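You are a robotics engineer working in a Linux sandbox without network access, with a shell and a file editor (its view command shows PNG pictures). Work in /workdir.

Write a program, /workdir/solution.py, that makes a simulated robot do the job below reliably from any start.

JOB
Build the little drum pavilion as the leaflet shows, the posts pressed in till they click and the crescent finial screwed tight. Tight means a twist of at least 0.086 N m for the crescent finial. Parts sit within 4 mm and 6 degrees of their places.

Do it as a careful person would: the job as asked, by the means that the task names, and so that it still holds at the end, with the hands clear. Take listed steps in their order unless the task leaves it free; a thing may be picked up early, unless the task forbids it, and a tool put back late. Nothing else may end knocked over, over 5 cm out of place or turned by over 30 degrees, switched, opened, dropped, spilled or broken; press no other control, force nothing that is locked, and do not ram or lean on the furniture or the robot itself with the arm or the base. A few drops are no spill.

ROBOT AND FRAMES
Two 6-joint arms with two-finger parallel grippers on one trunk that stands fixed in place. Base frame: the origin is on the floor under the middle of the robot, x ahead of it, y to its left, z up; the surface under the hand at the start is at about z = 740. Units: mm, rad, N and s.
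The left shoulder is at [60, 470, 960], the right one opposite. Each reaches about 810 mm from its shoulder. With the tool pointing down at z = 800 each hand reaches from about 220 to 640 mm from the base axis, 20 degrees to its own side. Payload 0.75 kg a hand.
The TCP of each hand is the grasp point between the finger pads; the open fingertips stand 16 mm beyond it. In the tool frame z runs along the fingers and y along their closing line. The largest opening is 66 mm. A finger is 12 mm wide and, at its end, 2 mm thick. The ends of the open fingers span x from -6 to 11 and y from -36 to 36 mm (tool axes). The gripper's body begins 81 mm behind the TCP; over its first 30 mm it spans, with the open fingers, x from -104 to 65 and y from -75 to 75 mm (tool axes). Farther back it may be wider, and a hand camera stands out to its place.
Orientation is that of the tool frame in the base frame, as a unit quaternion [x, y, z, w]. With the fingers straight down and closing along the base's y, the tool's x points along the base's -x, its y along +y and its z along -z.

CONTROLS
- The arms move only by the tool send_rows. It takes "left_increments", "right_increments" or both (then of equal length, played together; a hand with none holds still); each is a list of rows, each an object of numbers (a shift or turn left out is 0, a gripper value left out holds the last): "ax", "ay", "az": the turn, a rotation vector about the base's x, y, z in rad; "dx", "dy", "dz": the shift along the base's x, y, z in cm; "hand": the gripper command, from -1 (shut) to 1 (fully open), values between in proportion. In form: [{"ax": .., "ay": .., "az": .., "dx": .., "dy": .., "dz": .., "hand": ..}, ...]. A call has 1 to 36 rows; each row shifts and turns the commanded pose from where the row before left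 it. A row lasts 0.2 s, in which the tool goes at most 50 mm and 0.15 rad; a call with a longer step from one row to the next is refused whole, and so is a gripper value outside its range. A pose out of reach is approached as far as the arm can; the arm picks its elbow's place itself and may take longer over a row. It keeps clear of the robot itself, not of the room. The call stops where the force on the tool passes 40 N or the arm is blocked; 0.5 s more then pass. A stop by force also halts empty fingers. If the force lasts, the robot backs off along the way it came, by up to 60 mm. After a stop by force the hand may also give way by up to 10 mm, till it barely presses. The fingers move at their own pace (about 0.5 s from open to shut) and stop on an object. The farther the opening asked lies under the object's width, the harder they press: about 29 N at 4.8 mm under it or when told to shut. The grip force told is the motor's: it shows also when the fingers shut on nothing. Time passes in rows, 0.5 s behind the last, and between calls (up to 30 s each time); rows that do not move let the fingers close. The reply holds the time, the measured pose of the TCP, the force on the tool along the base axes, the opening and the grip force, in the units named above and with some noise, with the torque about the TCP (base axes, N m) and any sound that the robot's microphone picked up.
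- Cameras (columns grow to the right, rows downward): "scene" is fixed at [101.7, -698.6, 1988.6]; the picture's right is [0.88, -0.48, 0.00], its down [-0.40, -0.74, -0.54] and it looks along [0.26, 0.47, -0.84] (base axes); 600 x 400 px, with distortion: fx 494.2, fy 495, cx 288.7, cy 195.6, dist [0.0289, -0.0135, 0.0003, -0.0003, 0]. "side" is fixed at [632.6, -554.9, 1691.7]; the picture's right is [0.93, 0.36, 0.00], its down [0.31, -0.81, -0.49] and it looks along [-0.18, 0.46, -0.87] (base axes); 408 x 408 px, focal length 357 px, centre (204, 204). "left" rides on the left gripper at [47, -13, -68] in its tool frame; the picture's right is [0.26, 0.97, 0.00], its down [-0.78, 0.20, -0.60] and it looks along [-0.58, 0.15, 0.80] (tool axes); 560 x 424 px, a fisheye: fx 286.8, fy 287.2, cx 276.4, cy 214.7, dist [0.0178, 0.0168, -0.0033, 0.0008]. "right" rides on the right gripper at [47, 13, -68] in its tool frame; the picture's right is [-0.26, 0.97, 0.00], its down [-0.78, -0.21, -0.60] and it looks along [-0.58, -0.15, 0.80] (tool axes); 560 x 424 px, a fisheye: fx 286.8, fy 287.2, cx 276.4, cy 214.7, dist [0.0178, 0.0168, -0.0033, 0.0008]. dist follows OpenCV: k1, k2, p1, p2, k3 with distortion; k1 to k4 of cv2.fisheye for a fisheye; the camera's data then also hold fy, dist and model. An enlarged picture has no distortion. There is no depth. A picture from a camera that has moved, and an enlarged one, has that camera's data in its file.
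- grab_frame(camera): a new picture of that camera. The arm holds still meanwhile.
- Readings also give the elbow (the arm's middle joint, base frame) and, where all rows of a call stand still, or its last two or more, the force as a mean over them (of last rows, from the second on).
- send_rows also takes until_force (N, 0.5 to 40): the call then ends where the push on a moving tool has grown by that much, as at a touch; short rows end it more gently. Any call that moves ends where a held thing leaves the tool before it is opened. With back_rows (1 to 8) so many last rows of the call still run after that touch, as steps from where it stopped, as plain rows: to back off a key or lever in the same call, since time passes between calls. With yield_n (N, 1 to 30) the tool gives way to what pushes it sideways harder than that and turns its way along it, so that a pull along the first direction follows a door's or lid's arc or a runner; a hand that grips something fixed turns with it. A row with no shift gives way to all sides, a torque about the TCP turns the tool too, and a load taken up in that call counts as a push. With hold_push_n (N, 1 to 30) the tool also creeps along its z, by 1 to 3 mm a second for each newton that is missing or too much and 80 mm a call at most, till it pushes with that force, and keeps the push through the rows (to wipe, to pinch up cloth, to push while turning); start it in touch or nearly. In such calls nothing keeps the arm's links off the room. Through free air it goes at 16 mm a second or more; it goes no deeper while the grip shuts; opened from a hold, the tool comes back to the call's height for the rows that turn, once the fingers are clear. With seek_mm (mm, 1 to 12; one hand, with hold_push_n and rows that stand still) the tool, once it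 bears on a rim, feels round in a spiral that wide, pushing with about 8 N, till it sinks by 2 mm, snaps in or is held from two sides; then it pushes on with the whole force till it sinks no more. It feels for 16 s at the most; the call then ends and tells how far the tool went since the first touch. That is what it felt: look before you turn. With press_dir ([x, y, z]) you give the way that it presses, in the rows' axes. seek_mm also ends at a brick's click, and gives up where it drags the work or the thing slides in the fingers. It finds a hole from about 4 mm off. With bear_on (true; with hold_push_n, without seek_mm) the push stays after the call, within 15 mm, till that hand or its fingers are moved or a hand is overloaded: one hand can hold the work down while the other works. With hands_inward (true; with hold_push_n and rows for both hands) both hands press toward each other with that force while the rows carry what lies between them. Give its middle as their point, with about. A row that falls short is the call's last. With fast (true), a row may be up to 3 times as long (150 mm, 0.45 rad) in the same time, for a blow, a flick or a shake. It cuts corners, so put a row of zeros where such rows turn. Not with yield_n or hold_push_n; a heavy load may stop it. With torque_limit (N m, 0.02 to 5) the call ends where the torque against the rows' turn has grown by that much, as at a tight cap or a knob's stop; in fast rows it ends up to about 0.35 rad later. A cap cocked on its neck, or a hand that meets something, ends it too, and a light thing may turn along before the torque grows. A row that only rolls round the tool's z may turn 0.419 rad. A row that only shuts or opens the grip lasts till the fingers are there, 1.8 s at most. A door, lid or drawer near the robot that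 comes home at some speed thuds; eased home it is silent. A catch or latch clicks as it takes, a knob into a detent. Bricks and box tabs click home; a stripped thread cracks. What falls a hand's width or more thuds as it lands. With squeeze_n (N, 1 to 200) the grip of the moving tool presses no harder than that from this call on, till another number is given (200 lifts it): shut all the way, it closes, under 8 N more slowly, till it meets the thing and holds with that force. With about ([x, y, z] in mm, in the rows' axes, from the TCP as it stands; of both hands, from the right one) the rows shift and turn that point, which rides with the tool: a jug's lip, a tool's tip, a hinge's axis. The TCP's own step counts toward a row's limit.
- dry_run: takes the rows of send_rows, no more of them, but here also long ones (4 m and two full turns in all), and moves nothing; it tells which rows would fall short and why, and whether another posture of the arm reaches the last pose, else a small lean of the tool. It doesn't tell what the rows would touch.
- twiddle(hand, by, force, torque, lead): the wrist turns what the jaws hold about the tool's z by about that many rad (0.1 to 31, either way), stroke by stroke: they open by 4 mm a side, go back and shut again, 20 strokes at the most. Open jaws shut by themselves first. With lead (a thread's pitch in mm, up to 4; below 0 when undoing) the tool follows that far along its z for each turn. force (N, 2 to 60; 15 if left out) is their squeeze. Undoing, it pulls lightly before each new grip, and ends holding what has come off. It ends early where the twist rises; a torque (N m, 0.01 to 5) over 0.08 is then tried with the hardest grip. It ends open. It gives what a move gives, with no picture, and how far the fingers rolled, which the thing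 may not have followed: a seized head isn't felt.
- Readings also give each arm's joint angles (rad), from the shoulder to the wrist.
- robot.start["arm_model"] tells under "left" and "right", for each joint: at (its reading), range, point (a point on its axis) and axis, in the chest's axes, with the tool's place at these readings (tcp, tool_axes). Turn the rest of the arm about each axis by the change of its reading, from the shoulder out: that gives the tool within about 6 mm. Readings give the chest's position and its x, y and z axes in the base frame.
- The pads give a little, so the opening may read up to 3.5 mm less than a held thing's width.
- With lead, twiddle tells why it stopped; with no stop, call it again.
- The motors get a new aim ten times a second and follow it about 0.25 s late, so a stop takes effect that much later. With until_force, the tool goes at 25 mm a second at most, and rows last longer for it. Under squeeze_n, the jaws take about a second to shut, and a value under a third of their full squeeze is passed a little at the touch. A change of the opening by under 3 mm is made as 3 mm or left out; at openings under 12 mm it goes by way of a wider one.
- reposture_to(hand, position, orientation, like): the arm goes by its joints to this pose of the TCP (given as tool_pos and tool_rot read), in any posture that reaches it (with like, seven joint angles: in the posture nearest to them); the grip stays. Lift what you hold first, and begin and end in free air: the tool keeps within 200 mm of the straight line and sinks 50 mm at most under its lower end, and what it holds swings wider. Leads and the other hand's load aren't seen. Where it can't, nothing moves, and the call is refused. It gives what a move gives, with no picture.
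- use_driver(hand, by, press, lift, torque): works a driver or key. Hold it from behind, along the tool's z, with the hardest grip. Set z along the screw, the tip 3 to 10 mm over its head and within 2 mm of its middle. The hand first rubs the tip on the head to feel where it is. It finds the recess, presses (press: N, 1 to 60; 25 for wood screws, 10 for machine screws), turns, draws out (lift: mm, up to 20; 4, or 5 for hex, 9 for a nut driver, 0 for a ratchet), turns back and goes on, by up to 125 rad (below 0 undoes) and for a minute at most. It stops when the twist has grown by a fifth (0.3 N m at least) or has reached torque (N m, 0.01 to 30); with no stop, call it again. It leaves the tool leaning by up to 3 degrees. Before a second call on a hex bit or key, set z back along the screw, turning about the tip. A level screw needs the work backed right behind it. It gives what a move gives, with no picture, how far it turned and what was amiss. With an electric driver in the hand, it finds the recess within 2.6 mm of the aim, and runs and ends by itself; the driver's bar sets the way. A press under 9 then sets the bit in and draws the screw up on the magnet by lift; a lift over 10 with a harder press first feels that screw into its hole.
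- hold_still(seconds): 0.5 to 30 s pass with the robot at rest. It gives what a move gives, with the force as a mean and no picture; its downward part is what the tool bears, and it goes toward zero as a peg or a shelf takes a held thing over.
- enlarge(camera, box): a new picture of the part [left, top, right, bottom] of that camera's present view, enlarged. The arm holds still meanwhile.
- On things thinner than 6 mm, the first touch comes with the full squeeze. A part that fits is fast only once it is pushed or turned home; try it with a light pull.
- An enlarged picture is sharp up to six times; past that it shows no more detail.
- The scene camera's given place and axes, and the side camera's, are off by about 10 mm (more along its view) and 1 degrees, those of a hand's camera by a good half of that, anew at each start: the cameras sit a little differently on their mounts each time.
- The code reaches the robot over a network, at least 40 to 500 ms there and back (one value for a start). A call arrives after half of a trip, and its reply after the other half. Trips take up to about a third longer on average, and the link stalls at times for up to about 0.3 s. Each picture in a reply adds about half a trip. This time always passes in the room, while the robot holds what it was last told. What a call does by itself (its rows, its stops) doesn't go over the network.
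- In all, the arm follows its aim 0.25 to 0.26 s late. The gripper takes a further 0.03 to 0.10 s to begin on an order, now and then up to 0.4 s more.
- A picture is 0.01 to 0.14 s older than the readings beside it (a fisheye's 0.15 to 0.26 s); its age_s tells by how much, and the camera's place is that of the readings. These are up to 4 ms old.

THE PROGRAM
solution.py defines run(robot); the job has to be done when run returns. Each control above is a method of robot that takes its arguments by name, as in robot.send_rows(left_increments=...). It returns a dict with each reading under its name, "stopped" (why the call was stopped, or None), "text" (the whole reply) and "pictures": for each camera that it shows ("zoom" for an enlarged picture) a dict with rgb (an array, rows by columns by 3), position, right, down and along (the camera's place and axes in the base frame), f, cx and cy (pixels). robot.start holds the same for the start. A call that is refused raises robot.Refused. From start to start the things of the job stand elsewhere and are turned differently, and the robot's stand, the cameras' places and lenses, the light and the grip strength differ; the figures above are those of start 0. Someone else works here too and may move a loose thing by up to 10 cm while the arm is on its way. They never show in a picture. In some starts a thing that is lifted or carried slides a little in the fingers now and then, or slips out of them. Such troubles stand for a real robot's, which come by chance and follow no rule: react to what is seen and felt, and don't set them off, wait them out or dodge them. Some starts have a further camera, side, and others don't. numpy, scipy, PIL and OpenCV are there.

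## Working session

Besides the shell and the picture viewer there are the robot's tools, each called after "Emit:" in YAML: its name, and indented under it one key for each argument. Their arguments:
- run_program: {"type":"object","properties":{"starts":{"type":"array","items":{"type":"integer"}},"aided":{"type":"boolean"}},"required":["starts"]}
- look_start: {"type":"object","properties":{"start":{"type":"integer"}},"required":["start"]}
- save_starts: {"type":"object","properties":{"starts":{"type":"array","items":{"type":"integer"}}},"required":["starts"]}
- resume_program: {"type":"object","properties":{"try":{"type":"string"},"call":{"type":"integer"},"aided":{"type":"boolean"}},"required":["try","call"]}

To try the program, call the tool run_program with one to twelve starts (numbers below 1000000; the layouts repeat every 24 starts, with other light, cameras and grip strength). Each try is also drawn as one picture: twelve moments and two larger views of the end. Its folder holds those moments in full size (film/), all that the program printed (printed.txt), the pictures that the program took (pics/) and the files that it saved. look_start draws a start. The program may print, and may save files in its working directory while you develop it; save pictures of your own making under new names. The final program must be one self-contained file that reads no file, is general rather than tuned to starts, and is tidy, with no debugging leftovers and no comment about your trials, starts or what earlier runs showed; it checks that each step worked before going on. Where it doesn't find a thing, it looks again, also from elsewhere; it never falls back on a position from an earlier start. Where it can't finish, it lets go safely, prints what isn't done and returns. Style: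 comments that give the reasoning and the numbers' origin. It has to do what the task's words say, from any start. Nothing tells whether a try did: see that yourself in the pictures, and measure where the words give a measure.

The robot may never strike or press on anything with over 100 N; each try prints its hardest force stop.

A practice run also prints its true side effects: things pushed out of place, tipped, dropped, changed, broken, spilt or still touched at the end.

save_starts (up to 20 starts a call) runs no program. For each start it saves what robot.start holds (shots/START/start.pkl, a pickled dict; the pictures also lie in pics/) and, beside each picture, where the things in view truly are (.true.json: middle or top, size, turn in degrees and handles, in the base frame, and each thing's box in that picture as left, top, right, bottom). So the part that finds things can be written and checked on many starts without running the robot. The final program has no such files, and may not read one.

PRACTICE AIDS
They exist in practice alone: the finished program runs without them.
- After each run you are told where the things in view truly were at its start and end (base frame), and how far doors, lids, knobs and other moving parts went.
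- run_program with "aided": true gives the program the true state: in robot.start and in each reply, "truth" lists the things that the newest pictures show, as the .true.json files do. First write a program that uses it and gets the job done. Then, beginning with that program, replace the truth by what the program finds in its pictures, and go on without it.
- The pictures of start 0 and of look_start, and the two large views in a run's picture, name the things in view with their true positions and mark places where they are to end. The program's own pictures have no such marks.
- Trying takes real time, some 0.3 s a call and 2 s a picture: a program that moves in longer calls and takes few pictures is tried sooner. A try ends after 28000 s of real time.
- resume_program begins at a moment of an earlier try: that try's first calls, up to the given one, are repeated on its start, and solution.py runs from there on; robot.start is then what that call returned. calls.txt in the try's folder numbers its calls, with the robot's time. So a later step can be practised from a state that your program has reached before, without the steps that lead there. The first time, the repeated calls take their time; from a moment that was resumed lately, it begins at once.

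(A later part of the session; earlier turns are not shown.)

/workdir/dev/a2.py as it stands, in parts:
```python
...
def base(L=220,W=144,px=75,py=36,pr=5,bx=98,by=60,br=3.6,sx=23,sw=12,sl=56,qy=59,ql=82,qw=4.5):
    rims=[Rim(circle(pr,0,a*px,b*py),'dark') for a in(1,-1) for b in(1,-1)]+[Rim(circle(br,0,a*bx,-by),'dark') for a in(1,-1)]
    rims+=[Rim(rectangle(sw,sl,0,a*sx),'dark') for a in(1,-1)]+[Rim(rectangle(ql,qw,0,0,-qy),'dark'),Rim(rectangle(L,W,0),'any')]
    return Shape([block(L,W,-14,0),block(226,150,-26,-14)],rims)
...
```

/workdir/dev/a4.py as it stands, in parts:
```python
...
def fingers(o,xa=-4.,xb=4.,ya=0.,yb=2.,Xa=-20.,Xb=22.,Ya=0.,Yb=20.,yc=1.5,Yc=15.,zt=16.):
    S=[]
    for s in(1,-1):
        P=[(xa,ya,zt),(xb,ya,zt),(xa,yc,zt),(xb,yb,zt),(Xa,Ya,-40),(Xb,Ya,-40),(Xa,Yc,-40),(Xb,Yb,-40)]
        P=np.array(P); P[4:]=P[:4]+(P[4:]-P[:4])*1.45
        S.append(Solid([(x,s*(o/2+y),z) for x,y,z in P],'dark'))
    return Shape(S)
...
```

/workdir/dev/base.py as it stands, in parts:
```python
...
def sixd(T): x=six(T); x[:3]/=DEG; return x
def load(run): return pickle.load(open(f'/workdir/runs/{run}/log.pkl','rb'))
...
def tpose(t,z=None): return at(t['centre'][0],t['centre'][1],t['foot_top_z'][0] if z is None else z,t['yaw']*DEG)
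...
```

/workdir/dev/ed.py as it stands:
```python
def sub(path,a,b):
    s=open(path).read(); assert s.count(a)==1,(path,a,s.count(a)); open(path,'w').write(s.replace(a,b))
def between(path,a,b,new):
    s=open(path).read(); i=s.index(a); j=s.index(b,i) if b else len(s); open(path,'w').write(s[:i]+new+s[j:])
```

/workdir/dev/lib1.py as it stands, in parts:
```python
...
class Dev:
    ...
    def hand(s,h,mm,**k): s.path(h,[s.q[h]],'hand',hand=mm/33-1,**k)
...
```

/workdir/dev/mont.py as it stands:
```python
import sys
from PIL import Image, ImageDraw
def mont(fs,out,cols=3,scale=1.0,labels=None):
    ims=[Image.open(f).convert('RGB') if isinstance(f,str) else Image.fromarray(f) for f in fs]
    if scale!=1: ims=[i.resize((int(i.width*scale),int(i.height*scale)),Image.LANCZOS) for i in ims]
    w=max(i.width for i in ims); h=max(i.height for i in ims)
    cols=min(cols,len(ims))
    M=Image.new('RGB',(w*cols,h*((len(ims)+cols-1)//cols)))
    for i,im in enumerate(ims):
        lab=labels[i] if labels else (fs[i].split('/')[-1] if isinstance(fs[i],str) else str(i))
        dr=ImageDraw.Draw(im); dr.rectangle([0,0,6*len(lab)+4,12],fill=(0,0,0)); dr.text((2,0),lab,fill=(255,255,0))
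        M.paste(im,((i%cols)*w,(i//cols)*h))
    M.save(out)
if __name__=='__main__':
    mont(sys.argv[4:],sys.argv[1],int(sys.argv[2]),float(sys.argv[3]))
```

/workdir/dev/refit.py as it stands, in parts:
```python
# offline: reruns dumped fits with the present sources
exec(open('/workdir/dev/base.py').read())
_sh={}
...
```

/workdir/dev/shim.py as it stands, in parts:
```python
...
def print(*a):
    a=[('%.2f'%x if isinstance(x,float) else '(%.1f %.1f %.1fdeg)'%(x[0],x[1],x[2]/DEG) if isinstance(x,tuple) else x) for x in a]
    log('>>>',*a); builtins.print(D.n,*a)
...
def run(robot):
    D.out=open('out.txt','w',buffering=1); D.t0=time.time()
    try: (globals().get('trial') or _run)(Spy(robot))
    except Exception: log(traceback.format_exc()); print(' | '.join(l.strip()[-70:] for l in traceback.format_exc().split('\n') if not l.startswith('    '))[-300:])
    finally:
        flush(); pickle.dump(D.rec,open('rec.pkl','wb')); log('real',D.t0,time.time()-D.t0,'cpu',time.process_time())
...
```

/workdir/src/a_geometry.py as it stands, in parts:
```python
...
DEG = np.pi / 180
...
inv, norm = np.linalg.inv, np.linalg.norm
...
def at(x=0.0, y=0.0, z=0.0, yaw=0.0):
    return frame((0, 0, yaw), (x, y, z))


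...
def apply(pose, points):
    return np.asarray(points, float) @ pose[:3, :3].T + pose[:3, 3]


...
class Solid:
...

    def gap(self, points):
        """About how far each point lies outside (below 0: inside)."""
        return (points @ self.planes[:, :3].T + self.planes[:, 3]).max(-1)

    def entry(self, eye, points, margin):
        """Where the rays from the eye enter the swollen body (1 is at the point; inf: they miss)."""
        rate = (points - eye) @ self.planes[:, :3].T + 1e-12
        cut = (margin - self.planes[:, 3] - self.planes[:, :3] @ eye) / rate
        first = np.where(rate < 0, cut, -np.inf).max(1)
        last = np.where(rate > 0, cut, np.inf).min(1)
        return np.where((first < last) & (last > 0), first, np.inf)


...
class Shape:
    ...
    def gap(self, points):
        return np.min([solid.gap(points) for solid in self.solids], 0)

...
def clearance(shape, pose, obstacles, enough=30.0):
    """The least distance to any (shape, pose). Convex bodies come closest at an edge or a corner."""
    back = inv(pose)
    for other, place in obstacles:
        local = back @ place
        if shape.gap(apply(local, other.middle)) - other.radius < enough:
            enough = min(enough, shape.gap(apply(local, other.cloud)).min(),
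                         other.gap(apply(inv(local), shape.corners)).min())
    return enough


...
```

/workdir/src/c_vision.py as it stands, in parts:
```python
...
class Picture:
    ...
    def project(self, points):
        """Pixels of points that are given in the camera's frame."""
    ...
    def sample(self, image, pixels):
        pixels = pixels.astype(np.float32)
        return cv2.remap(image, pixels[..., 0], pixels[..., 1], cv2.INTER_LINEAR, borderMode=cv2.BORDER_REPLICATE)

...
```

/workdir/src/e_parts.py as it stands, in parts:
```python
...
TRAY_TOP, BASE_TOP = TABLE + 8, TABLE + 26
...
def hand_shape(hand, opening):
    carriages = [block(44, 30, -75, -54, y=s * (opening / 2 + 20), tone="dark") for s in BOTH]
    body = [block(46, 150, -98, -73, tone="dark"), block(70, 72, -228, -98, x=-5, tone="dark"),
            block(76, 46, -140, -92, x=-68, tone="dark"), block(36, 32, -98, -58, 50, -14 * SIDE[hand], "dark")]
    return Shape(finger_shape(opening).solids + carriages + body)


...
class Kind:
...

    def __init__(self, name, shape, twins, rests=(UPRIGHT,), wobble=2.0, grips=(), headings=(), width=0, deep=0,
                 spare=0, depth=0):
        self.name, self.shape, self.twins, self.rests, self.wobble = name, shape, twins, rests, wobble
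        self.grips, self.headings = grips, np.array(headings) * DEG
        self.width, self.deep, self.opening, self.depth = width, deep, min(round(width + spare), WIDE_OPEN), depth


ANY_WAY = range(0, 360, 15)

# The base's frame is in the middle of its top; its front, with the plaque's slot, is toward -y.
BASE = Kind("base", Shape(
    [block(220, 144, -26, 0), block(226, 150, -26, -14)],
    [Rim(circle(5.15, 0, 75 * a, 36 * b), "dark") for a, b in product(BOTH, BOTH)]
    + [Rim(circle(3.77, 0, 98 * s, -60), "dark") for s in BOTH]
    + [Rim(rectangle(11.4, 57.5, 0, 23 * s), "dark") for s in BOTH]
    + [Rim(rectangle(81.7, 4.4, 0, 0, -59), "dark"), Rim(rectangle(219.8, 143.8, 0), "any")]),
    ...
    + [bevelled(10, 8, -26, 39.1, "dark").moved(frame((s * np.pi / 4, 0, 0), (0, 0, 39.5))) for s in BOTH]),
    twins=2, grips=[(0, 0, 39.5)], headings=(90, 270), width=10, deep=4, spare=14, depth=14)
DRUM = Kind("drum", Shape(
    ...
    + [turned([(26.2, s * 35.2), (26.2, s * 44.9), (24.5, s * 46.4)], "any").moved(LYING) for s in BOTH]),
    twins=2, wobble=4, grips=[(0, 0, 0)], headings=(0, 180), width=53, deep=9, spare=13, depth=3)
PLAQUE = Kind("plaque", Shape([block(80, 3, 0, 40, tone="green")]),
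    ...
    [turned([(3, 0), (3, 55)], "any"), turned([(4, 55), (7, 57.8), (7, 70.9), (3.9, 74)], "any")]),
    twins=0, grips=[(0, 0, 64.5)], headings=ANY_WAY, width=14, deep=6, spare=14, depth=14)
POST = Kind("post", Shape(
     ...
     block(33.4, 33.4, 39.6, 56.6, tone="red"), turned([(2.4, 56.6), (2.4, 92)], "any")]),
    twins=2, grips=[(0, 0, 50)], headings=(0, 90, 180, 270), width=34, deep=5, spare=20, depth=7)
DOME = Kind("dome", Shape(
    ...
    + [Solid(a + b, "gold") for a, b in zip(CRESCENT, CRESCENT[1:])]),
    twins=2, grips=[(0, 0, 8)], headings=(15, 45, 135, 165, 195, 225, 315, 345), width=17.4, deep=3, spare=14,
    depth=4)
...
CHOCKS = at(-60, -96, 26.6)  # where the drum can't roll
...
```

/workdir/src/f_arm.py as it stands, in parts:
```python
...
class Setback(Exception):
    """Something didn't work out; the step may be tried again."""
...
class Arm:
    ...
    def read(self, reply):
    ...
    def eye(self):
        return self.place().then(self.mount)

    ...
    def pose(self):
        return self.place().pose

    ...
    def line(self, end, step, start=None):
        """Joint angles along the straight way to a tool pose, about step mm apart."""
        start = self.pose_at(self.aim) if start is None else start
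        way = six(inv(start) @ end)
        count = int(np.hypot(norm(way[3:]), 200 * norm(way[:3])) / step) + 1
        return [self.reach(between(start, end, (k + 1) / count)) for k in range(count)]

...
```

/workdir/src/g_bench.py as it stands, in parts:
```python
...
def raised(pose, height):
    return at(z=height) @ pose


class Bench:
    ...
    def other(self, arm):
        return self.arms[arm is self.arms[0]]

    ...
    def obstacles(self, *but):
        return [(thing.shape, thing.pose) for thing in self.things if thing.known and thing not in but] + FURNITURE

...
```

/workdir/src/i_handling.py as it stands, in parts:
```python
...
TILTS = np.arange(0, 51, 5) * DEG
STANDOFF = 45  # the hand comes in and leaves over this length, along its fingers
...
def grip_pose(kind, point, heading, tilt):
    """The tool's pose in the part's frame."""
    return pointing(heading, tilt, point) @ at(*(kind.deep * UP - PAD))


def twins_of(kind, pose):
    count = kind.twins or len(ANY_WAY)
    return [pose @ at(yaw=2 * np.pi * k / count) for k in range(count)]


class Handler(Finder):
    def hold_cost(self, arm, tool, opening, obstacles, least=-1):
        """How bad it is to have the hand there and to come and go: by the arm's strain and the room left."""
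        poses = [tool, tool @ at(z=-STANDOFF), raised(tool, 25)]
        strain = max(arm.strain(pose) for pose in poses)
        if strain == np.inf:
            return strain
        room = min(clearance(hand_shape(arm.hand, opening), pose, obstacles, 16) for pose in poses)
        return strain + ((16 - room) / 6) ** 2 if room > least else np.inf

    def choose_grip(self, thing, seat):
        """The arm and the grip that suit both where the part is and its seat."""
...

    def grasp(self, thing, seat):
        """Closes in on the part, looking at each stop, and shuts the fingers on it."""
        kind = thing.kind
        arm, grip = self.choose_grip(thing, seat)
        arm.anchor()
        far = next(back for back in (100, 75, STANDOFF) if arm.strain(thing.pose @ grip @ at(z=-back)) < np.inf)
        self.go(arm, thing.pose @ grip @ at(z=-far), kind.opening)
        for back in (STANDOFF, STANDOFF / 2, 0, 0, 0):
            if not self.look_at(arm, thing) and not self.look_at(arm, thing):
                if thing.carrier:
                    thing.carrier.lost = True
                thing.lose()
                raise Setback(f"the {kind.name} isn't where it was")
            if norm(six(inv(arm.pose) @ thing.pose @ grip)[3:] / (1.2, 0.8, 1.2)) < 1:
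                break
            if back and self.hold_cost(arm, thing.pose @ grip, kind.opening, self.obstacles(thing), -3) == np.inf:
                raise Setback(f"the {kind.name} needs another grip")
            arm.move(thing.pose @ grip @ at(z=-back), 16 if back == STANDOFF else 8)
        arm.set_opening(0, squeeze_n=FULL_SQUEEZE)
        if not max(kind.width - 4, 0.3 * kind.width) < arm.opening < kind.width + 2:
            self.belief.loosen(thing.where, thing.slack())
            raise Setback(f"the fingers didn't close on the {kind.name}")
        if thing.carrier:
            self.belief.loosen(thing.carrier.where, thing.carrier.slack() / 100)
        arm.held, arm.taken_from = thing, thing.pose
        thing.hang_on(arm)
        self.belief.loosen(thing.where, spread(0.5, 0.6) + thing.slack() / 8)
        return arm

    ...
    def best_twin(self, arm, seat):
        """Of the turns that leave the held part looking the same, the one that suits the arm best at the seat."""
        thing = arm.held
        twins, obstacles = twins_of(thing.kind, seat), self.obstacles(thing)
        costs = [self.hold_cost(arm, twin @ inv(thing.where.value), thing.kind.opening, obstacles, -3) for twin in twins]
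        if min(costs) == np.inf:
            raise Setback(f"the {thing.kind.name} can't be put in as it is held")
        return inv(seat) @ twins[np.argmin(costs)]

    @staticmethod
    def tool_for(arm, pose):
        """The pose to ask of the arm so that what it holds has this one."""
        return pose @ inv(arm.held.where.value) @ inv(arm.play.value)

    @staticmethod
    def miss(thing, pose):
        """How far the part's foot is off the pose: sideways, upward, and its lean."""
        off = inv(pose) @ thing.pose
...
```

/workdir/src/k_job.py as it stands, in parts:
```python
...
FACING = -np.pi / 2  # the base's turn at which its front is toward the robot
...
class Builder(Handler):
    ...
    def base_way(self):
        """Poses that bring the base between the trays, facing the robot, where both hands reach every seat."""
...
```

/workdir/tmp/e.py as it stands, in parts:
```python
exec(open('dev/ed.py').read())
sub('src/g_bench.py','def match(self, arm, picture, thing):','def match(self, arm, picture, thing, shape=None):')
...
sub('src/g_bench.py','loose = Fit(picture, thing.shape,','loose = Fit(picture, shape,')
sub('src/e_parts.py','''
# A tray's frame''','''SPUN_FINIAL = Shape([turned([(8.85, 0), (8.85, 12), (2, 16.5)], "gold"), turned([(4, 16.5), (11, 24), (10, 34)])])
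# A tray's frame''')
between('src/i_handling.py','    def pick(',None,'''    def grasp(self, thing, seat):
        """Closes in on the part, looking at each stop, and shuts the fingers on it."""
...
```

Emit:
run_program:
  starts: [0,3,10,13]
  aided: true

```text
start 0: the program ran to its end; ended at 139 s after 79 calls; force stops 0; side effects: none; picture: runs/029_start0/film.png
truly, at the start (base frame, mm): drum stand base middle [420.0, -99.0, 753.0], turned 165.0 degrees; drum cradle middle [506.0, 283.0, 783.0], turned -80.0 degrees; drum cradle middle [516.0, 223.0, 783.0], turned -80.0 degrees; little drum middle [419.0, 442.0, 767.0], turned 17.0 degrees; front plaque middle [414.0, 120.0, 768.0], turned -80.0 degrees; drum beater middle [526.0, 159.0, 785.0], turned -80.0 degrees; drum beater middle [535.0, 110.0, 785.0], turned -80.0 degrees; roof beam middle [352.0, -380.0, 754.0], turned -90.0 degrees; roof beam middle [404.0, -380.0, 754.0], turned -90.0 degrees; little roof middle [567.0, -380.0, 794.0], turned -90.0 degrees; little dome middle [429.0, -242.0, 758.0], turned -168.0 degrees; dark post middle [601.0, 304.0, 819.0], turned -80.0 degrees; dark post middle [610.0, 249.0, 819.0], turned -80.0 degrees; dark post middle [619.0, 195.0, 819.0], turned -80.0 degrees; dark post middle [628.0, 141.0, 819.0], turned -80.0 degrees; crescent finial middle [452.0, -392.0, 765.0], turned 115.0 degrees
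truly, at the end (base frame, mm): drum stand base middle [401.0, -95.0, 753.0], turned -95.0 degrees; drum cradle middle [506.0, 283.0, 783.0], turned -81.0 degrees; drum cradle middle [516.0, 224.0, 783.0], turned -81.0 degrees; little drum middle [419.0, 442.0, 767.0], turned 17.0 degrees; front plaque middle [414.0, 120.0, 768.0], turned -81.0 degrees; drum beater middle [526.0, 159.0, 785.0], turned -81.0 degrees; drum beater middle [335.0, -189.0, 789.0], turned -139.0 degrees; roof beam middle [352.0, -380.0, 754.0], turned -90.0 degrees; roof beam middle [404.0, -380.0, 754.0], turned -90.0 degrees; little roof middle [567.0, -380.0, 794.0], turned -90.0 degrees; little dome middle [433.0, -243.0, 758.0], turned -177.0 degrees; dark post middle [601.0, 304.0, 819.0], turned -81.0 degrees; dark post middle [610.0, 249.0, 819.0], turned -81.0 degrees; dark post middle [619.0, 195.0, 819.0], turned -81.0 degrees; dark post middle [628.0, 141.0, 819.0], turned -81.0 degrees; crescent finial middle [452.0, -392.0, 765.0], turned 115.0 degrees
79 Traceback (most recent call last): | File "solution.py", line 1768, in run | File "solution.py", line 1817, in trial | File "solution.py", line 967, in move | File "solution.py", line 964, in line | File "solution.py", line 869, in reach | <run_path>.Setback: the left arm doesn't reach |

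start 3: the program ran to its end; ended at 432 s after 375 calls; force stops 0; side effects: none; picture: runs/029_start3/film.png
truly, at the start (base frame, mm): drum stand base middle [409.0, 27.0, 753.0], turned 94.0 degrees; drum cradle middle [516.0, 385.0, 783.0], turned -87.0 degrees; drum cradle middle [520.0, 325.0, 783.0], turned -87.0 degrees; little drum middle [373.0, 405.0, 774.0], turned 148.0 degrees; front plaque middle [407.0, 234.0, 768.0], turned -87.0 degrees; drum beater middle [523.0, 260.0, 785.0], turned -87.0 degrees; drum beater middle [526.0, 211.0, 785.0], turned -87.0 degrees; roof beam middle [337.0, -198.0, 754.0], turned -110.0 degrees; roof beam middle [402.0, -276.0, 754.0], turned -90.0 degrees; little roof middle [565.0, -276.0, 794.0], turned -90.0 degrees; little dome middle [455.0, -226.0, 761.0], turned -90.0 degrees; dark post middle [613.0, 396.0, 819.0], turned -87.0 degrees; dark post middle [617.0, 341.0, 819.0], turned -87.0 degrees; dark post middle [620.0, 286.0, 819.0], turned -87.0 degrees; dark post middle [623.0, 231.0, 819.0], turned -87.0 degrees; crescent finial middle [452.0, -313.0, 765.0], turned -142.0 degrees
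truly, at the end (base frame, mm): drum stand base middle [388.0, 30.0, 753.0], turned -98.0 degrees; drum cradle middle [516.0, 385.0, 783.0], turned -87.0 degrees; drum cradle middle [520.0, 325.0, 783.0], turned -87.0 degrees; little drum middle [373.0, 405.0, 774.0], turned 148.0 degrees; front plaque middle [407.0, 234.0, 768.0], turned -87.0 degrees; drum beater middle [341.0, 138.0, 789.0], turned -112.0 degrees; drum beater middle [312.0, -54.0, 789.0], turned -114.0 degrees; roof beam middle [338.0, -200.0, 754.0], turned -112.0 degrees; roof beam middle [402.0, -276.0, 754.0], turned -90.0 degrees; little roof middle [565.0, -276.0, 794.0], turned -90.0 degrees; little dome middle [455.0, -226.0, 761.0], turned -90.0 degrees; dark post middle [613.0, 396.0, 819.0], turned -87.0 degrees; dark post middle [617.0, 341.0, 819.0], turned -87.0 degrees; dark post middle [620.0, 286.0, 819.0], turned -87.0 degrees; dark post middle [623.0, 231.0, 819.0], turned -87.0 degrees; crescent finial middle [452.0, -313.0, 765.0], turned -142.0 degrees
214 A0:1.8/0.3/0>1.3/1 B0:2.3/0.3/0>0.2/0 C0:0.4/0.3/0>0.4/0 D0:0.3/0.3/0>7.6/8 E0:0.4/0.6/1>0.7/0 A0:2.1/0.2/0>7.8/8 B0:0.4/0.5/0>0.3/0 C2:0.3/0.7/1>0.2/0 D0:0.3/0.2/1>0.6/0 E0:0.4/0.6/0>7.4/9
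373 A0:0.6/0.9/1>2.2/2 B1:1.0/0.2/0>2.3/3 C0:0.2/0.1/0>2.2/2 D0:0.2/0.5/1>0.2/0 E0:2.2/0.4/0>0.4/0 A0:2.7/0.5/1>5.1/5 B0:1.4/0.5/1>0.3/0 C0:0.3/0.3/0>0.4/0 D0:0.2/0.2/0>6.7/7 E0:0.2/0.6/1>2.4/3

start 10: the program ran to its end; ended at 507 s after 363 calls; force stops 0; side effects: none; picture: runs/029_start10/film.png
truly, at the start (base frame, mm): drum stand base middle [471.0, -38.0, 753.0], turned 155.0 degrees; drum cradle middle [496.0, 331.0, 783.0], turned -94.0 degrees; drum cradle middle [492.0, 271.0, 783.0], turned -94.0 degrees; little drum middle [367.0, 369.0, 774.0], turned 12.0 degrees; front plaque middle [369.0, 195.0, 768.0], turned -94.0 degrees; drum beater middle [487.0, 206.0, 785.0], turned -94.0 degrees; drum beater middle [484.0, 157.0, 785.0], turned -94.0 degrees; roof beam middle [340.0, -325.0, 754.0], turned -93.0 degrees; roof beam middle [392.0, -327.0, 754.0], turned -93.0 degrees; little roof middle [555.0, -335.0, 794.0], turned -93.0 degrees; little dome middle [367.0, -192.0, 759.0], turned 11.0 degrees; dark post middle [594.0, 329.0, 819.0], turned -94.0 degrees; dark post middle [590.0, 274.0, 819.0], turned -94.0 degrees; dark post middle [586.0, 219.0, 819.0], turned -94.0 degrees; dark post middle [582.0, 164.0, 819.0], turned -94.0 degrees; crescent finial middle [436.0, -307.0, 765.0], turned -164.0 degrees
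truly, at the end (base frame, mm): drum stand base middle [372.0, -20.0, 753.0], turned -93.0 degrees; drum cradle middle [496.0, 331.0, 783.0], turned -94.0 degrees; drum cradle middle [492.0, 271.0, 783.0], turned -94.0 degrees; little drum middle [367.0, 369.0, 774.0], turned 12.0 degrees; front plaque middle [369.0, 195.0, 768.0], turned -94.0 degrees; drum beater middle [318.0, 82.0, 789.0], turned -115.0 degrees; drum beater middle [310.0, -118.0, 789.0], turned -139.0 degrees; roof beam middle [340.0, -325.0, 754.0], turned -93.0 degrees; roof beam middle [392.0, -327.0, 754.0], turned -93.0 degrees; little roof middle [555.0, -335.0, 794.0], turned -93.0 degrees; little dome middle [367.0, -192.0, 759.0], turned 11.0 degrees; dark post middle [594.0, 329.0, 819.0], turned -94.0 degrees; dark post middle [590.0, 274.0, 819.0], turned -94.0 degrees; dark post middle [586.0, 219.0, 819.0], turned -94.0 degrees; dark post middle [582.0, 164.0, 819.0], turned -94.0 degrees; crescent finial middle [436.0, -307.0, 765.0], turned -164.0 degrees
204 A0:1.0/0.4/1>0.9/1 B0:2.5/0.1/0>8.6/9 C0:0.3/0.3/1>0.6/0 D0:0.3/0.2/0>0.4/0 E0:1.8/0.3/0>0.2/0 A0:1.6/0.3/0>8.1/8 B0:1.2/0.4/0>0.5/0 C0:0.3/0.4/1>0.3/0 D0:0.2/0.2/0>9.5/10 E0:2.7/0.7/1>7.9/8
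361 A0:2.6/0.6/1>6.3/7 B0:2.0/1.1/1>8.7/9 C0:0.2/0.8/1>0.1/0 D0:0.2/0.2/0>0.6/0 E0:2.4/0.3/1>2.1/3 A0:1.4/0.4/1>2.0/2 B0:0.7/0.6/1>7.3/7 C0:0.1/0.9/1>0.4/0 D0:0.2/0.3/1>0.4/0 E0:1.6/0.6/0>0.4/0

start 13: the program ran to its end; ended at 236 s after 194 calls; force stops 0; side effects: none; picture: runs/029_start13/film.png
truly, at the start (base frame, mm): drum stand base middle [438.0, 12.0, 753.0], turned 142.0 degrees; drum cradle middle [478.0, 380.0, 783.0], turned -87.0 degrees; drum cradle middle [482.0, 320.0, 783.0], turned -87.0 degrees; little drum middle [313.0, 380.0, 774.0], turned 51.0 degrees; front plaque middle [370.0, 228.0, 768.0], turned -87.0 degrees; drum beater middle [486.0, 255.0, 785.0], turned -87.0 degrees; drum beater middle [489.0, 206.0, 785.0], turned -87.0 degrees; roof beam middle [297.0, -268.0, 754.0], turned -91.0 degrees; roof beam middle [349.0, -269.0, 754.0], turned -91.0 degrees; little roof middle [512.0, -271.0, 794.0], turned -91.0 degrees; little dome middle [403.0, -220.0, 761.0], turned -91.0 degrees; dark post middle [575.0, 391.0, 819.0], turned -87.0 degrees; dark post middle [579.0, 336.0, 819.0], turned -87.0 degrees; dark post middle [582.0, 281.0, 819.0], turned -87.0 degrees; dark post middle [585.0, 226.0, 819.0], turned -87.0 degrees; crescent finial middle [396.0, -280.0, 765.0], turned -129.0 degrees
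truly, at the end (base frame, mm): drum stand base middle [357.0, 11.0, 753.0], turned -94.0 degrees; drum cradle middle [478.0, 380.0, 783.0], turned -87.0 degrees; drum cradle middle [482.0, 320.0, 783.0], turned -87.0 degrees; little drum middle [313.0, 380.0, 774.0], turned 51.0 degrees; front plaque middle [370.0, 229.0, 768.0], turned -87.0 degrees; drum beater middle [486.0, 255.0, 785.0], turned -87.0 degrees; drum beater middle [292.0, -86.0, 789.0], turned -110.0 degrees; roof beam middle [297.0, -268.0, 754.0], turned -91.0 degrees; roof beam middle [349.0, -269.0, 754.0], turned -91.0 degrees; little roof middle [512.0, -271.0, 794.0], turned -91.0 degrees; little dome middle [403.0, -220.0, 761.0], turned -91.0 degrees; dark post middle [575.0, 391.0, 819.0], turned -87.0 degrees; dark post middle [579.0, 336.0, 819.0], turned -87.0 degrees; dark post middle [582.0, 281.0, 819.0], turned -87.0 degrees; dark post middle [585.0, 226.0, 819.0], turned -87.0 degrees; crescent finial middle [396.0, -280.0, 765.0], turned -129.0 degrees
194 Traceback (most recent call last): | File "solution.py", line 1768, in run | File "solution.py", line 1817, in trial | File "solution.py", line 967, in move | File "solution.py", line 964, in line | File "solution.py", line 869, in reach | <run_path>.Setback: the left arm doesn't reach |
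```

```bash
cd /workdir && grep -h RESULT runs/029_start*/out.txt | grep -v '>0\.' | cut -c8- | sort | tr '\n' ';'; echo; grep -h RESULT runs/029_start13/out.txt | cut -c8-30 | tr '\n' ';'; cat > dev/plan.py <<'E'
exec(open('/workdir/dev/base.py').read())
class Fake:
    start=pickle.load(open('/workdir/shots/0/start.pkl','rb'))
def truth_of(n):
    seen={}
    for f in glob.glob(f'/workdir/shots/{n}/**/*.true.json',recursive=True):
        d=json.load(open(f)); d=d if isinstance(d,list) else d.get('things')
        for t in d: seen[(t['name'],tuple(t['centre']))]=t
    out={}
    for t in seen.values(): out.setdefault(t['name'].split()[-1],[]).append(t)
    return out
def layout(n):
    b=Builder(Fake()); T=truth_of(n)
    def put(t,pose): t.where.value=pose; t.lost=False
    put(b.base,tpose(T['base'][0],BASE_TOP)); put(b.racks,tpose(T['plaque'][0],TRAY_TOP)@at(-60,100))
    put(b.drum,b.racks.pose@CHOCKS); put(b.roof,tpose(T['roof'][0]))
    for t,d in zip(b.others,T['beam']+T['dome']+T['finial']): put(t,tpose(d))
    put(b.tray,at(b.racks.pose[0,3],b.racks.pose[1,3]-577,TRAY_TOP,FACING))
    return b
def costs(b,pose,upto=15):
    keep=[(t,t.carrier,t.where.value) for t in b.things]; b.base.where.value=pose; out=[]; taken=[]
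    for seat in b.seats[:upto]:
        t=next(t for t in b.things if t.kind is seat.kind and t not in taken); taken.append(t)
        try:
            arm,grip=b.choose_grip(t,seat.pose); obs=b.obstacles(t)
            out.append('%s%s%d:%.0f+%.0f'%(seat.kind.name[:2],arm.hand[0].upper(),np.arccos(-grip[2,2])/DEG+.5,b.hold_cost(arm,t.pose@grip,t.kind.opening,obs),min(b.hold_cost(arm,w@grip,t.kind.opening,obs) for w in twins_of(t.kind,seat.pose))))
        except Setback: out.append(seat.kind.name[:2]+'XXXX')
        t.carrier,t.where.value=seat.carrier,seat.local
    for t,c,v in keep: t.carrier,t.where.value=c,v
    return ' '.join(out)
E
cat > tmp/p1.py <<'E'
exec(open('/workdir/dev/plan.py').read())
for n in range(20):
    b=layout(n); w=b.base_way(); print(n,sixd(b.racks.pose)[2:5].round(),(w[-1] if w else b.base.pose)[:2,3].round(),end=' | ')
b=layout(0); print()
for p in (at(397,-80,BASE_TOP,FACING),at(397,-95,BASE_TOP,FACING),at(397,-45,BASE_TOP,np.pi),at(397,-45,BASE_TOP,0)): print(costs(b,p))
E
time python3 tmp/p1.py
```

```text
A0:0.6/0.9/1>2.2/2 [1.5 1.5];A0:1.4/0.4/1>2.0/2 [ 1.0 -1.7];A0:1.6/0.3/0>8.1/8 [ 2.5 -7.7];A0:1.8/0.3/0>1.3/1 [0.3 1.2];A0:2.1/0.2/0>7.8/8 [7.5 1.6];A0:2.6/0.6/1>6.3/7 [-5.4 -2.9];A0:2.7/0.5/1>5.1/5 [ 3.4 -3.8];A0:3.5/0.2/0>7.8/8 [-3.7  5.7];B0:0.7/0.6/1>7.3/7 [-4.2 -5.8];B0:2.0/1.1/1>8.7/9 [-1.4 -8.5];B0:2.5/0.1/0>8.6/9 [-7.5  0.7];B1:1.0/0.2/0>2.3/3 [ 2.2 -0.6];C0:0.2/0.1/0>2.2/2 [ 2.2 -0.2];D0:0.2/0.2/0>6.7/7 [ 6.5 -1.5];D0:0.2/0.2/0>9.5/10 [-0.4 -9.4];D0:0.3/0.3/0>7.6/8 [7.3 1.6];D0:0.3/0.4/0>8.0/9 [-7.7 -0.1];D0:0.4/0.4/1>8.9/9 [-8.5  0.7];E0:0.2/0.6/1>2.4/3 [ 2.4 -0.2];E0:0.4/0.6/0>7.4/9 [ 7.2 -0.9];E0:2.4/0.3/1>2.1/3 [ 1.8 -1.1];E0:2.7/0.7/1>7.9/8 [-7.0 -0.7];
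A0:0.5/0.4/1>0.4/0 [0.4;B0:2.8/0.2/1>0.1/0 [0.0;C0:0.5/0.1/0>0.3/0 [0.3;D0:0.4/0.4/1>8.9/9 [-8.;E0:1.2/0.7/1>0.3/0 [-0.;A0:1.2/0.9/1>0.3/0 [0.3;B0:0.6/0.5/0>0.2/0 [0.1;C0:0.4/0.4/0>0.3/0 [-0.;D0:0.3/0.4/0>8.0/9 [-7.;0 [-80. 502. 196.] [392. -85.] | 1 [-90. 569. 399.] [459. 115.] | 2 [-94. 463. 296.] [353.  40.] | 3 [-87. 504. 299.] [394.  35.] | 4 [-87. 454. 296.] [344.  10.] | 5 [-88. 474. 207.] [364. -55.] | 6 [-82. 507. 394.] [397. 110.] | 7 [-90. 532. 251.] [422.  -5.] | 8 [-89. 450. 301.] [340.  10.] | 9 [-87. 517. 254.] [407. -10.] | 10 [-94. 473. 248.] [363.  -5.] | 11 [-89. 444. 247.] [334. -10.] | 12 [-88. 458. 338.] [348.  40.] | 13 [-87. 467. 293.] [357.  10.] | 14 [-94. 496. 250.] [386.  -5.] | 15 [-87. 487. 297.] [377.  10.] | 16 [-100.  444.  368.] [334.  85.] | 17 [-89. 502. 199.] [392. -60.] | 18 [-88. 553. 289.] [443.  10.] | 19 [-85. 560. 349.] [450.  75.] | 
crXXXX crL25:0+3 drL30:1+1 plL45:2+5 beL35:0+1 beL10:0+0 poL45:0+3 poL45:0+1 poL25:0+0 poL10:0+0 beR0:4+0 beR0:4+0 roR10:0+0 doR25:6+2 fiR5:4+2
crXXXX crL35:2+3 drL35:1+1 plL45:2+5 beL40:0+2 beL10:0+0 poL50:1+6 poL45:0+2 poL25:0+0 poL10:0+0 beR0:4+0 beR0:4+0 roR10:0+0 doR35:6+2 fiR5:4+1
crL20:0+0 crL20:0+2 drL30:1+1 plL50:2+4 beL15:0+0 beL25:0+0 poL35:0+0 poL25:0+0 poL35:0+1 poL25:0+0 beR0:4+0 beR10:5+1 roR15:0+0 doR10:5+2 fiR10:4+2
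crL25:0+0 crL15:0+2 drL30:1+1 plXXXX beXXXX beL20:0+0 poL35:0+0 poL35:0+1 poL25:0+0 poL20:0+0 beR10:5+1 beR0:4+0 roR15:0+0 doR10:5+2 fiR10:4+2
real	4m17.676s
user	4m17.370s
sys	0m0.192s
```

```bash
cd /workdir && python3 - <<'E'
exec(open('dev/ed.py').read())
p='src/i_handling.py'
between(p,'    def hold_cost','    def grasp','''    def hold_cost(self, arm, tool, opening, obstacles, least=-1, limit=np.inf):
        """How bad it is to have the hand there and to come and go: by the arm's strain and the room left."""
        poses, strain = [tool, tool @ at(z=-STANDOFF), raised(tool, 25)], 0
        for pose in poses:
            strain = max(strain, arm.strain(pose))
            if strain >= limit:
                return np.inf
        room = min(clearance(hand_shape(arm.hand, opening), pose, obstacles, 16) for pose in poses)
        return strain + ((16 - room) / 6) ** 2 if room > least else np.inf

    def best_hold(self, arm, tools, opening, obstacles, least=-1, limit=np.inf):
        """The least hold_cost of these tool poses, if it is under the limit, and which of them has it."""
        best = (np.inf, 0)
        for k in np.argsort([arm.strain(tool) for tool in tools]):
            best = min(best, (self.hold_cost(arm, tools[k], opening, obstacles, least, min(limit, best[0])), k))
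        return best

    def choose_grip(self, thing, seat):
        """The arm and the grip that suit both where the part is and its seat."""
        kind, pose, obstacles = thing.kind, thing.pose, self.obstacles(thing)
        least, choice = np.inf, None
        for tilt, arm, point in product(TILTS, self.arms, kind.grips):
            # The nearer to its foot a part is held, the less it swivels in the fingers.
            cost = norm(point) / 40 + 3 * (tilt - 10 * DEG) ** 2
            # Headings that the part's symmetry turns into each other may be chosen freely at either end.
            for heading in kind.headings:
                grips = [twin @ grip_pose(kind, point, heading, tilt) for twin in twins_of(kind, np.eye(4))]
                taking, k = self.best_hold(arm, pose @ grips, kind.opening, obstacles, limit=least - cost)
                leaving, _ = self.best_hold(arm, seat @ grips, kind.opening, obstacles, limit=least - cost - min(taking, 1e9))
                if cost + taking + leaving < least:
                    least, choice = cost + taking + leaving, (arm, grips[k])
        if not choice:
            raise Setback(f"no grip for the {kind.name}")
        return choice

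''')
between(p,'        twins, obstacles = twins_of(thing.kind, seat)','    @staticmethod','''        twins = twins_of(thing.kind, seat)
        cost, k = self.best_hold(arm, twins @ inv(thing.where.value), thing.kind.opening, self.obstacles(thing), -3)
        if cost == np.inf:
            raise Setback(f"the {thing.kind.name} can't be put in as it is held")
        return inv(seat) @ twins[k]

''')
sub(p,"count = kind.twins or len(ANY_WAY)","count = kind.twins or 24")
sub(p,'''                leaving, _ = self.best_hold(arm, seat @ grips, kind.opening, obstacles, limit=least - cost - min(taking, 1e9))
''','''                if taking == np.inf:
                    continue
                leaving, _ = self.best_hold(arm, seat @ grips, kind.opening, obstacles, limit=least - cost - taking)
''')
p='src/e_parts.py'; s=open(p).read()
s=s.replace("ANY_WAY = range(0, 360, 15)\n\n","").replace(" headings=ANY_WAY,","").replace(" headings=(0, 180),","").replace("headings=()","headings=(0,)")
s=s.replace("headings=(90, 270), width=10","headings=(90,), width=10").replace("headings=(0, 90, 180, 270)","headings=(0, 90)").replace("(15, 45, 135, 165, 195, 225, 315, 345)","(15, 45, 135, 165)")
open(p,'w').write(s)
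E
cat > tmp/p1.py <<'E'
exec(open('/workdir/dev/plan.py').read())
for n in map(int,sys.argv[1:]):
    b=layout(n); things=[t for t in b.things if t.carrier is None and t is not b.base]; obs=[(t.shape,t.pose) for t in things]; parts=[(t.shape,t.pose) for t in things if t.kind.depth]
    for yaw,dx in ((FACING,110),(np.pi,85)):
        g=max((at(b.racks.pose[0,3]-dx,y,BASE_TOP,yaw) for y in range(-200,201,5)),key=lambda pose: clearance(BASE.shape,pose,obs,15)+clearance(BASE.shape,pose,parts,60)/8-abs(pose[1,3]-10)/20)
        print(n,g[:2,3].round(),costs(b,g),flush=True)
E
export OMP_NUM_THREADS=1 OPENBLAS_NUM_THREADS=1; time (python3 tmp/p1.py 0 17 5 7 11 > tmp/o1 & python3 tmp/p1.py 1 6 19 16 18 >tmp/o2; wait); cat tmp/o1 tmp/o2
```

```text
0 [392. -85.] crXXXX crL25:0+3 drL30:1+1 plL45:2+5 beL40:0+1 beL10:0+0 poL45:0+4 poL45:0+2 poL25:0+0 poL10:0+0 beR0:4+0 beR0:4+0 roR10:0+0 doR30:6+2 fiR5:4+1
0 [417. -45.] crL20:0+0 crL25:0+2 drL35:1+1 plL50:2+4 beL15:0+0 beL25:0+0 poL35:0+0 poL25:0+0 poL40:0+1 poL30:0+0 beR0:4+0 beR15:5+1 roR15:0+0 doR15:5+2 fiR10:4+2
17 [392. -60.] crXXXX crL20:0+2 drL25:0+1 plL50:2+4 beL35:0+0 beL10:0+0 poL40:0+2 poL40:0+1 poL25:0+0 poL15:0+0 beR5:4+0 beR0:4+0 roR10:0+0 doR15:6+2 fiR10:4+1
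17 [417. -20.] crL15:0+0 crL20:0+2 drL25:0+1 plL50:2+4 beL15:0+0 beL20:0+0 poL30:0+0 poL25:0+0 poL35:0+0 poL25:0+0 beR5:4+0 beR20:5+1 roR20:0+0 doR15:6+2 fiR15:5+2
5 [364. -55.] crL25:0+2 crL10:0+2 drL15:0+1 plL50:2+5 beL30:0+0 beL10:0+0 poL35:0+1 poL30:0+1 poL15:0+0 poL10:0+0 beR0:4+0 beR0:4+0 roR10:0+0 doR5:3+1 fiR5:4+2
5 [389. -15.] crL10:0+0 crL15:0+2 drL10:0+1 plL45:2+5 beL10:0+0 beL15:0+0 poL30:0+0 poL20:0+0 poL30:0+0 poL20:0+0 beR0:4+0 beR20:5+1 roR15:0+0 doR15:4+2 fiR15:4+2
7 [422.  -5.] crL20:0+1 crL10:0+1 drL15:0+1 plL50:2+4 beL25:0+0 beL10:0+0 poL35:0+0 poL30:0+0 poL25:0+0 poL20:0+0 beR20:5+1 beR10:4+0 roR25:0+1 doR25:8+2 fiR20:5+2
7 [447.  10.] crL15:0+0 crL20:0+2 drL25:1+1 plL50:2+4 beL10:0+0 beL25:0+0 poL35:0+0 poL25:0+0 poL35:0+0 poL25:0+0 beR15:5+1 beR40:6+1 roR30:0+0 doR35:8+2 fiR25:5+3
11 [334. -10.] crL15:0+0 crL5:0+1 drL5:0+0 plL25:1+8 beL20:0+0 beL10:0+0 poL25:0+0 poL20:0+0 poL5:0+0 poL10:0+0 beR5:5+0 beR0:4+0 roR15:0+0 doR5:3+2 fiR10:4+2
11 [359.  10.] crL10:0+0 crL10:0+1 drL5:0+0 plL25:1+8 beL5:0+0 beL10:0+0 poL10:0+0 poL5:0+0 poL20:0+0 poL15:0+0 beR0:4+0 beR20:5+1 roR15:0+0 doR15:4+2 fiR10:4+3
1 [459. 115.] crL10:0+0 crL5:0+1 drL0:0+0 plL50:1+4 beL10:0+0 beL10:0+0 poL25:0+0 poL25:0+0 poL25:0+0 poL20:0+0 beXXXX beR45:6+1 roR50:1+3 doR50:5+3 fiR50:6+3
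1 [484.  80.] crL10:0+0 crL15:0+2 drL10:0+1 plL50:1+4 beL10:0+0 beL20:0+0 poL30:0+0 poL25:0+0 poL30:0+0 poL25:0+0 beR45:7+2 beXXXX roR50:3+2 doR50:5+3 fiXXXX
6 [397. 110.] crL10:0+0 crL5:0+1 drL0:0+0 plL45:1+5 beL10:0+0 beL10:0+0 poL20:0+0 poL15:0+0 poL10:0+0 poL10:0+0 beR40:7+2 beR30:6+1 roR45:1+0 doR45:5+2 fiR45:6+2
6 [422.  75.] crL10:0+0 crL5:0+1 drL0:0+0 plL50:1+4 beL10:0+0 beL10:0+0 poL20:0+0 poL15:0+0 poL20:0+0 poL10:0+0 beR30:7+1 beXXXX roR40:1+0 doR40:5+2 fiR45:8+3
19 [450.  75.] crL10:0+0 crL5:0+1 drL5:0+0 plL50:1+4 beL15:0+0 beL10:0+0 poL30:0+0 poL25:0+0 poL25:0+0 poL20:0+0 beR45:7+2 beR30:6+1 roR45:1+1 doR45:5+2 fiR40:6+3
19 [475.  40.] crL15:0+0 crL20:0+2 drL15:0+1 plL50:1+4 beL10:0+0 beL25:0+0 poL30:0+0 poL25:0+0 poL35:0+0 poL25:0+0 beR30:6+1 beXXXX roR40:0+1 doR40:5+2 fiR40:6+2
16 [334.  85.] crL10:0+0 crL5:0+1 drL0:0+0 plL25:1+9 beL5:0+0 beL5:0+0 poL5:0+0 poL5:0+0 poL10:0+0 poL10:0+0 beR30:6+0 beR15:5+1 roR30:0+0 doR30:5+2 fiR30:6+2
16 [359.  45.] crL10:0+0 crL5:0+1 drL0:0+0 plL25:1+8 beL5:0+0 beL10:0+0 poL5:0+0 poL10:0+0 poL10:0+0 poL15:0+0 beR5:4+1 beR35:6+2 roR20:0+0 doR20:4+2 fiR25:5+2
18 [443.  10.] crL20:0+1 crL10:0+1 drL15:0+1 plL50:1+4 beL25:0+0 beL10:0+0 poL35:0+0 poL30:0+0 poL25:0+0 poL20:0+0 beR30:6+1 beR15:5+0 roR30:0+0 doR30:5+2 fiR30:5+2
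18 [468.  10.] crL20:0+0 crL20:0+2 drL30:1+1 plL50:1+4 beL15:0+0 beL25:0+0 poL35:0+0 poL25:0+0 poL35:0+1 poL30:0+0 beR20:5+1 beR45:6+1 roR35:0+1 doR35:5+2 fiR30:5+2
real	4m1.126s
user	7m32.757s
sys	0m0.347s
```

```bash
cd /workdir && export OMP_NUM_THREADS=1 OPENBLAS_NUM_THREADS=1; cat > tmp/p2.py <<'E'
exec(open('/workdir/dev/plan.py').read())
import cProfile,pstats
b=layout(0); cProfile.run('costs(b,at(397,-80,BASE_TOP,FACING))','tmp/prof'); pstats.Stats('tmp/prof').sort_stats('cumtime').print_stats(14)
E
python3 tmp/p2.py | tail -18 | cut -c1-130
```

```text
   ncalls  tottime  percall  cumtime  percall filename:lineno(function)
        1    0.000    0.000   26.071   26.071 {built-in method builtins.exec}
        1    0.000    0.000   26.071   26.071 <string>:1(<module>)
        1    0.002    0.002   26.071   26.071 <string>:20(costs)
    11164    0.100    0.000   24.007    0.002 /workdir/src/i_handling.py:21(hold_cost)
       15    0.053    0.004   23.967    1.598 /workdir/src/i_handling.py:38(choose_grip)
      919    0.060    0.000   23.177    0.025 /workdir/src/i_handling.py:31(best_hold)
40351/22962    0.039    0.000   21.706    0.001 {built-in method builtins.min}
     4388    0.037    0.000   21.575    0.005 /workdir/src/i_handling.py:28(<genexpr>)
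     3291    0.400    0.000   21.498    0.007 /workdir/src/a_geometry.py:149(clearance)
    97137    0.407    0.000   19.203    0.000 /workdir/src/a_geometry.py:131(gap)
   673764    5.502    0.000   17.706    0.000 /workdir/src/a_geometry.py:93(gap)
   825594   12.227    0.000   12.227    0.000 {method 'reduce' of 'numpy.ufunc' objects}
   673876    0.386    0.000   12.205    0.000 {method 'max' of 'numpy.ndarray' objects}
```

```bash
cd /workdir && export OMP_NUM_THREADS=1 OPENBLAS_NUM_THREADS=1; grep -n '\.gap(' src/*.py | cut -c1-170; python3 - <<'E'
exec(open('dev/ed.py').read())
p='src/a_geometry.py'
between(p,'''    def gap(self, points):
        """About how far''','    def entry','')
sub(p,'''    def gap(self, points):
        return np.min([solid.gap(points) for solid in self.solids], 0)
''','''    def gap(self, points):
        """About how far the nearest of the points lies outside (below 0: inside)."""
        points = np.atleast_2d(points)
        columns = np.vstack([points.T, np.ones(len(points))])
        return min((solid.planes @ columns).max(0).min() for solid in self.solids)
''')
sub(p,'''            enough = min(enough, shape.gap(apply(local, other.cloud)).min(),
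                         other.gap(apply(inv(local), shape.corners)).min())
''','''            enough = min(enough, shape.gap(apply(local, other.cloud)), other.gap(apply(inv(local), shape.corners)))
''')
E
cat > tmp/p1.py <<'E'
exec(open('/workdir/dev/plan.py').read())
for n in map(int,sys.argv[2:]):
    b=layout(n); things=[t for t in b.things if t.carrier is None and t is not b.base]; obs=[(t.shape,t.pose) for t in things]; parts=[(t.shape,t.pose) for t in things if t.kind.depth]
    for yaw in eval(sys.argv[1]):
        g=max((at(b.racks.pose[0,3]-110,y,BASE_TOP,yaw*DEG) for y in range(-200,201,5)),key=lambda pose: clearance(BASE.shape,pose,obs,15)+clearance(BASE.shape,pose,parts,60)/8-abs(pose[1,3]-10)/20)
        print(n,yaw,g[:2,3].round(),costs(b,g),flush=True)
E
time (python3 tmp/p1.py -105,-120,-135,-150,-165 0 > tmp/o1 & python3 tmp/p1.py -105,-120,-135,-150,-165 1 >tmp/o2; wait); cat tmp/o1 tmp/o2; python3 dev/mont.py tmp/a.png 2 1.1 shots/{1,11,17,19}/*scene.png 2>/dev/null || ls shots/1 shots/1/*
```

```text
src/a_geometry.py:132:        return np.min([solid.gap(points) for solid in self.solids], 0)
src/a_geometry.py:154:        if shape.gap(apply(local, other.middle)) - other.radius < enough:
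src/a_geometry.py:155:            enough = min(enough, shape.gap(apply(local, other.cloud)).min(),
src/a_geometry.py:156:                         other.gap(apply(inv(local), shape.corners)).min())
src/h_finder.py:53:                    other.gap(apply(inv(place) @ pose, kind.shape.middle)) > -3 for other, place in obstacles):
0 -105 [392. -85.] crL35:1+1 crL25:0+2 drL35:1+1 plL50:2+4 beL35:0+0 beL10:0+0 poL45:0+2 poL35:0+1 poL25:0+0 poL10:0+0 beR0:4+0 beR0:4+0 roR10:0+0 doR35:6+2 fiR5:4+1
0 -120 [ 392. -100.] crL30:0+1 crL25:0+2 drXXXX plL50:2+4 beL30:0+0 beL10:0+0 poL45:0+2 poL35:0+0 poL30:0+0 poL15:0+0 beR0:4+0 beR0:4+0 roR5:0+0 doR35:8+1 fiR0:3+2
0 -135 [ 392. -100.] crL30:0+0 crL25:0+2 drXXXX plL45:2+5 beL25:0+0 beL15:0+0 poL45:0+1 poL30:0+0 poL40:0+0 poL20:0+0 beR0:4+0 beR0:4+0 roR5:0+0 doR20:6+1 fiR0:3+2
0 -150 [392. -80.] crL25:0+0 crL20:0+2 drXXXX plR35:7+8 beL15:0+0 beL15:0+0 poL35:0+1 poL25:0+0 poL35:0+1 poL25:0+0 beR0:4+0 beR0:4+0 roR10:0+0 doR10:5+1 fiR5:4+2
0 -165 [392. -55.] crL20:0+0 crL20:0+2 drXXXX plL40:2+6 beL15:0+0 beL20:0+0 poL35:0+0 poL25:0+0 poL35:0+0 poL25:0+1 beR0:4+0 beR5:4+0 roR15:0+0 doR5:5+2 fiR10:4+2
1 -105 [459. 100.] crL10:0+0 crL10:0+1 drL5:0+0 plL50:1+4 beL10:0+0 beL10:0+0 poL25:0+0 poL25:0+0 poL25:0+0 poL20:0+0 beR45:7+1 beR40:6+0 roR45:1+1 doR45:5+2 fiR50:6+2
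1 -120 [459. 110.] crL10:0+0 crL10:0+1 drL0:0+0 plL50:1+4 beL10:0+0 beL10:0+0 poL25:0+0 poL25:0+0 poL25:0+0 poL20:0+0 beR40:6+1 beR40:6+1 roR45:1+1 doR50:5+2 fiR50:6+2
1 -135 [459. 110.] crL10:0+0 crL10:0+1 drL0:0+0 plL50:1+4 beL10:0+0 beL10:0+0 poL25:0+0 poL25:0+0 poL20:0+0 poL20:0+0 beR40:6+1 beR45:6+1 roR50:1+0 doR50:5+2 fiR50:7+2
1 -150 [459.  80.] crL10:0+0 crL10:0+1 drL5:0+1 plL50:1+4 beL10:0+0 beL10:0+0 poL30:0+0 poL25:0+0 poL25:0+0 poL20:0+0 beR35:6+0 beR45:6+1 roR45:1+0 doR45:5+2 fiR45:7+2
1 -165 [459.  60.] crL10:0+0 crL10:0+1 drL10:0+1 plL50:1+4 beL10:0+0 beL15:0+0 poL30:0+0 poL25:0+0 poL30:0+0 poL25:0+0 beR30:6+1 beR45:6+2 roR45:1+1 doR40:5+3 fiR40:6+3
shots/1/start.pkl

shots/1:
pics
start.pkl

shots/1/pics:
000_left.json
000_left.png
000_left.true.json
000_right.json
000_right.png
000_right.true.json
000_scene.json
000_scene.png
000_scene.true.json
000_side.json
000_side.png
000_side.true.json
real	1m0.558s
user	1m43.010s
sys	0m0.215s
```

```bash
cd /workdir && cat > tmp/p3.py <<'E'
exec(open('/workdir/dev/plan.py').read())
ims=[]
for n in (0,1,6,7,11,16,17,19):
    s=pickle.load(open(f'shots/{n}/start.pkl','rb')); p=Picture(s['pictures']['scene'],'scene'); b=layout(n)
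    Y,X=np.meshgrid(np.arange(600,-600,-2.),np.arange(750,150,-2.)); P=np.stack([X,Y,X*0+740],-1)
    im=p.sample(p.rgb,p.project(apply(inv(p.told),P)))
    for x in (200,300,400): cv2.line(im,(0,(750-x)//2),(40,(750-x)//2),(255,255,0))
    r=int((750-(b.racks.pose[0,3]-185))/2); cv2.line(im,(100,r),(500,r),(0,255,255)); ims.append(im)
mont(ims,'tmp/a.png',2,1)
E
python3 tmp/p3.py
```

```text
(no output)
```

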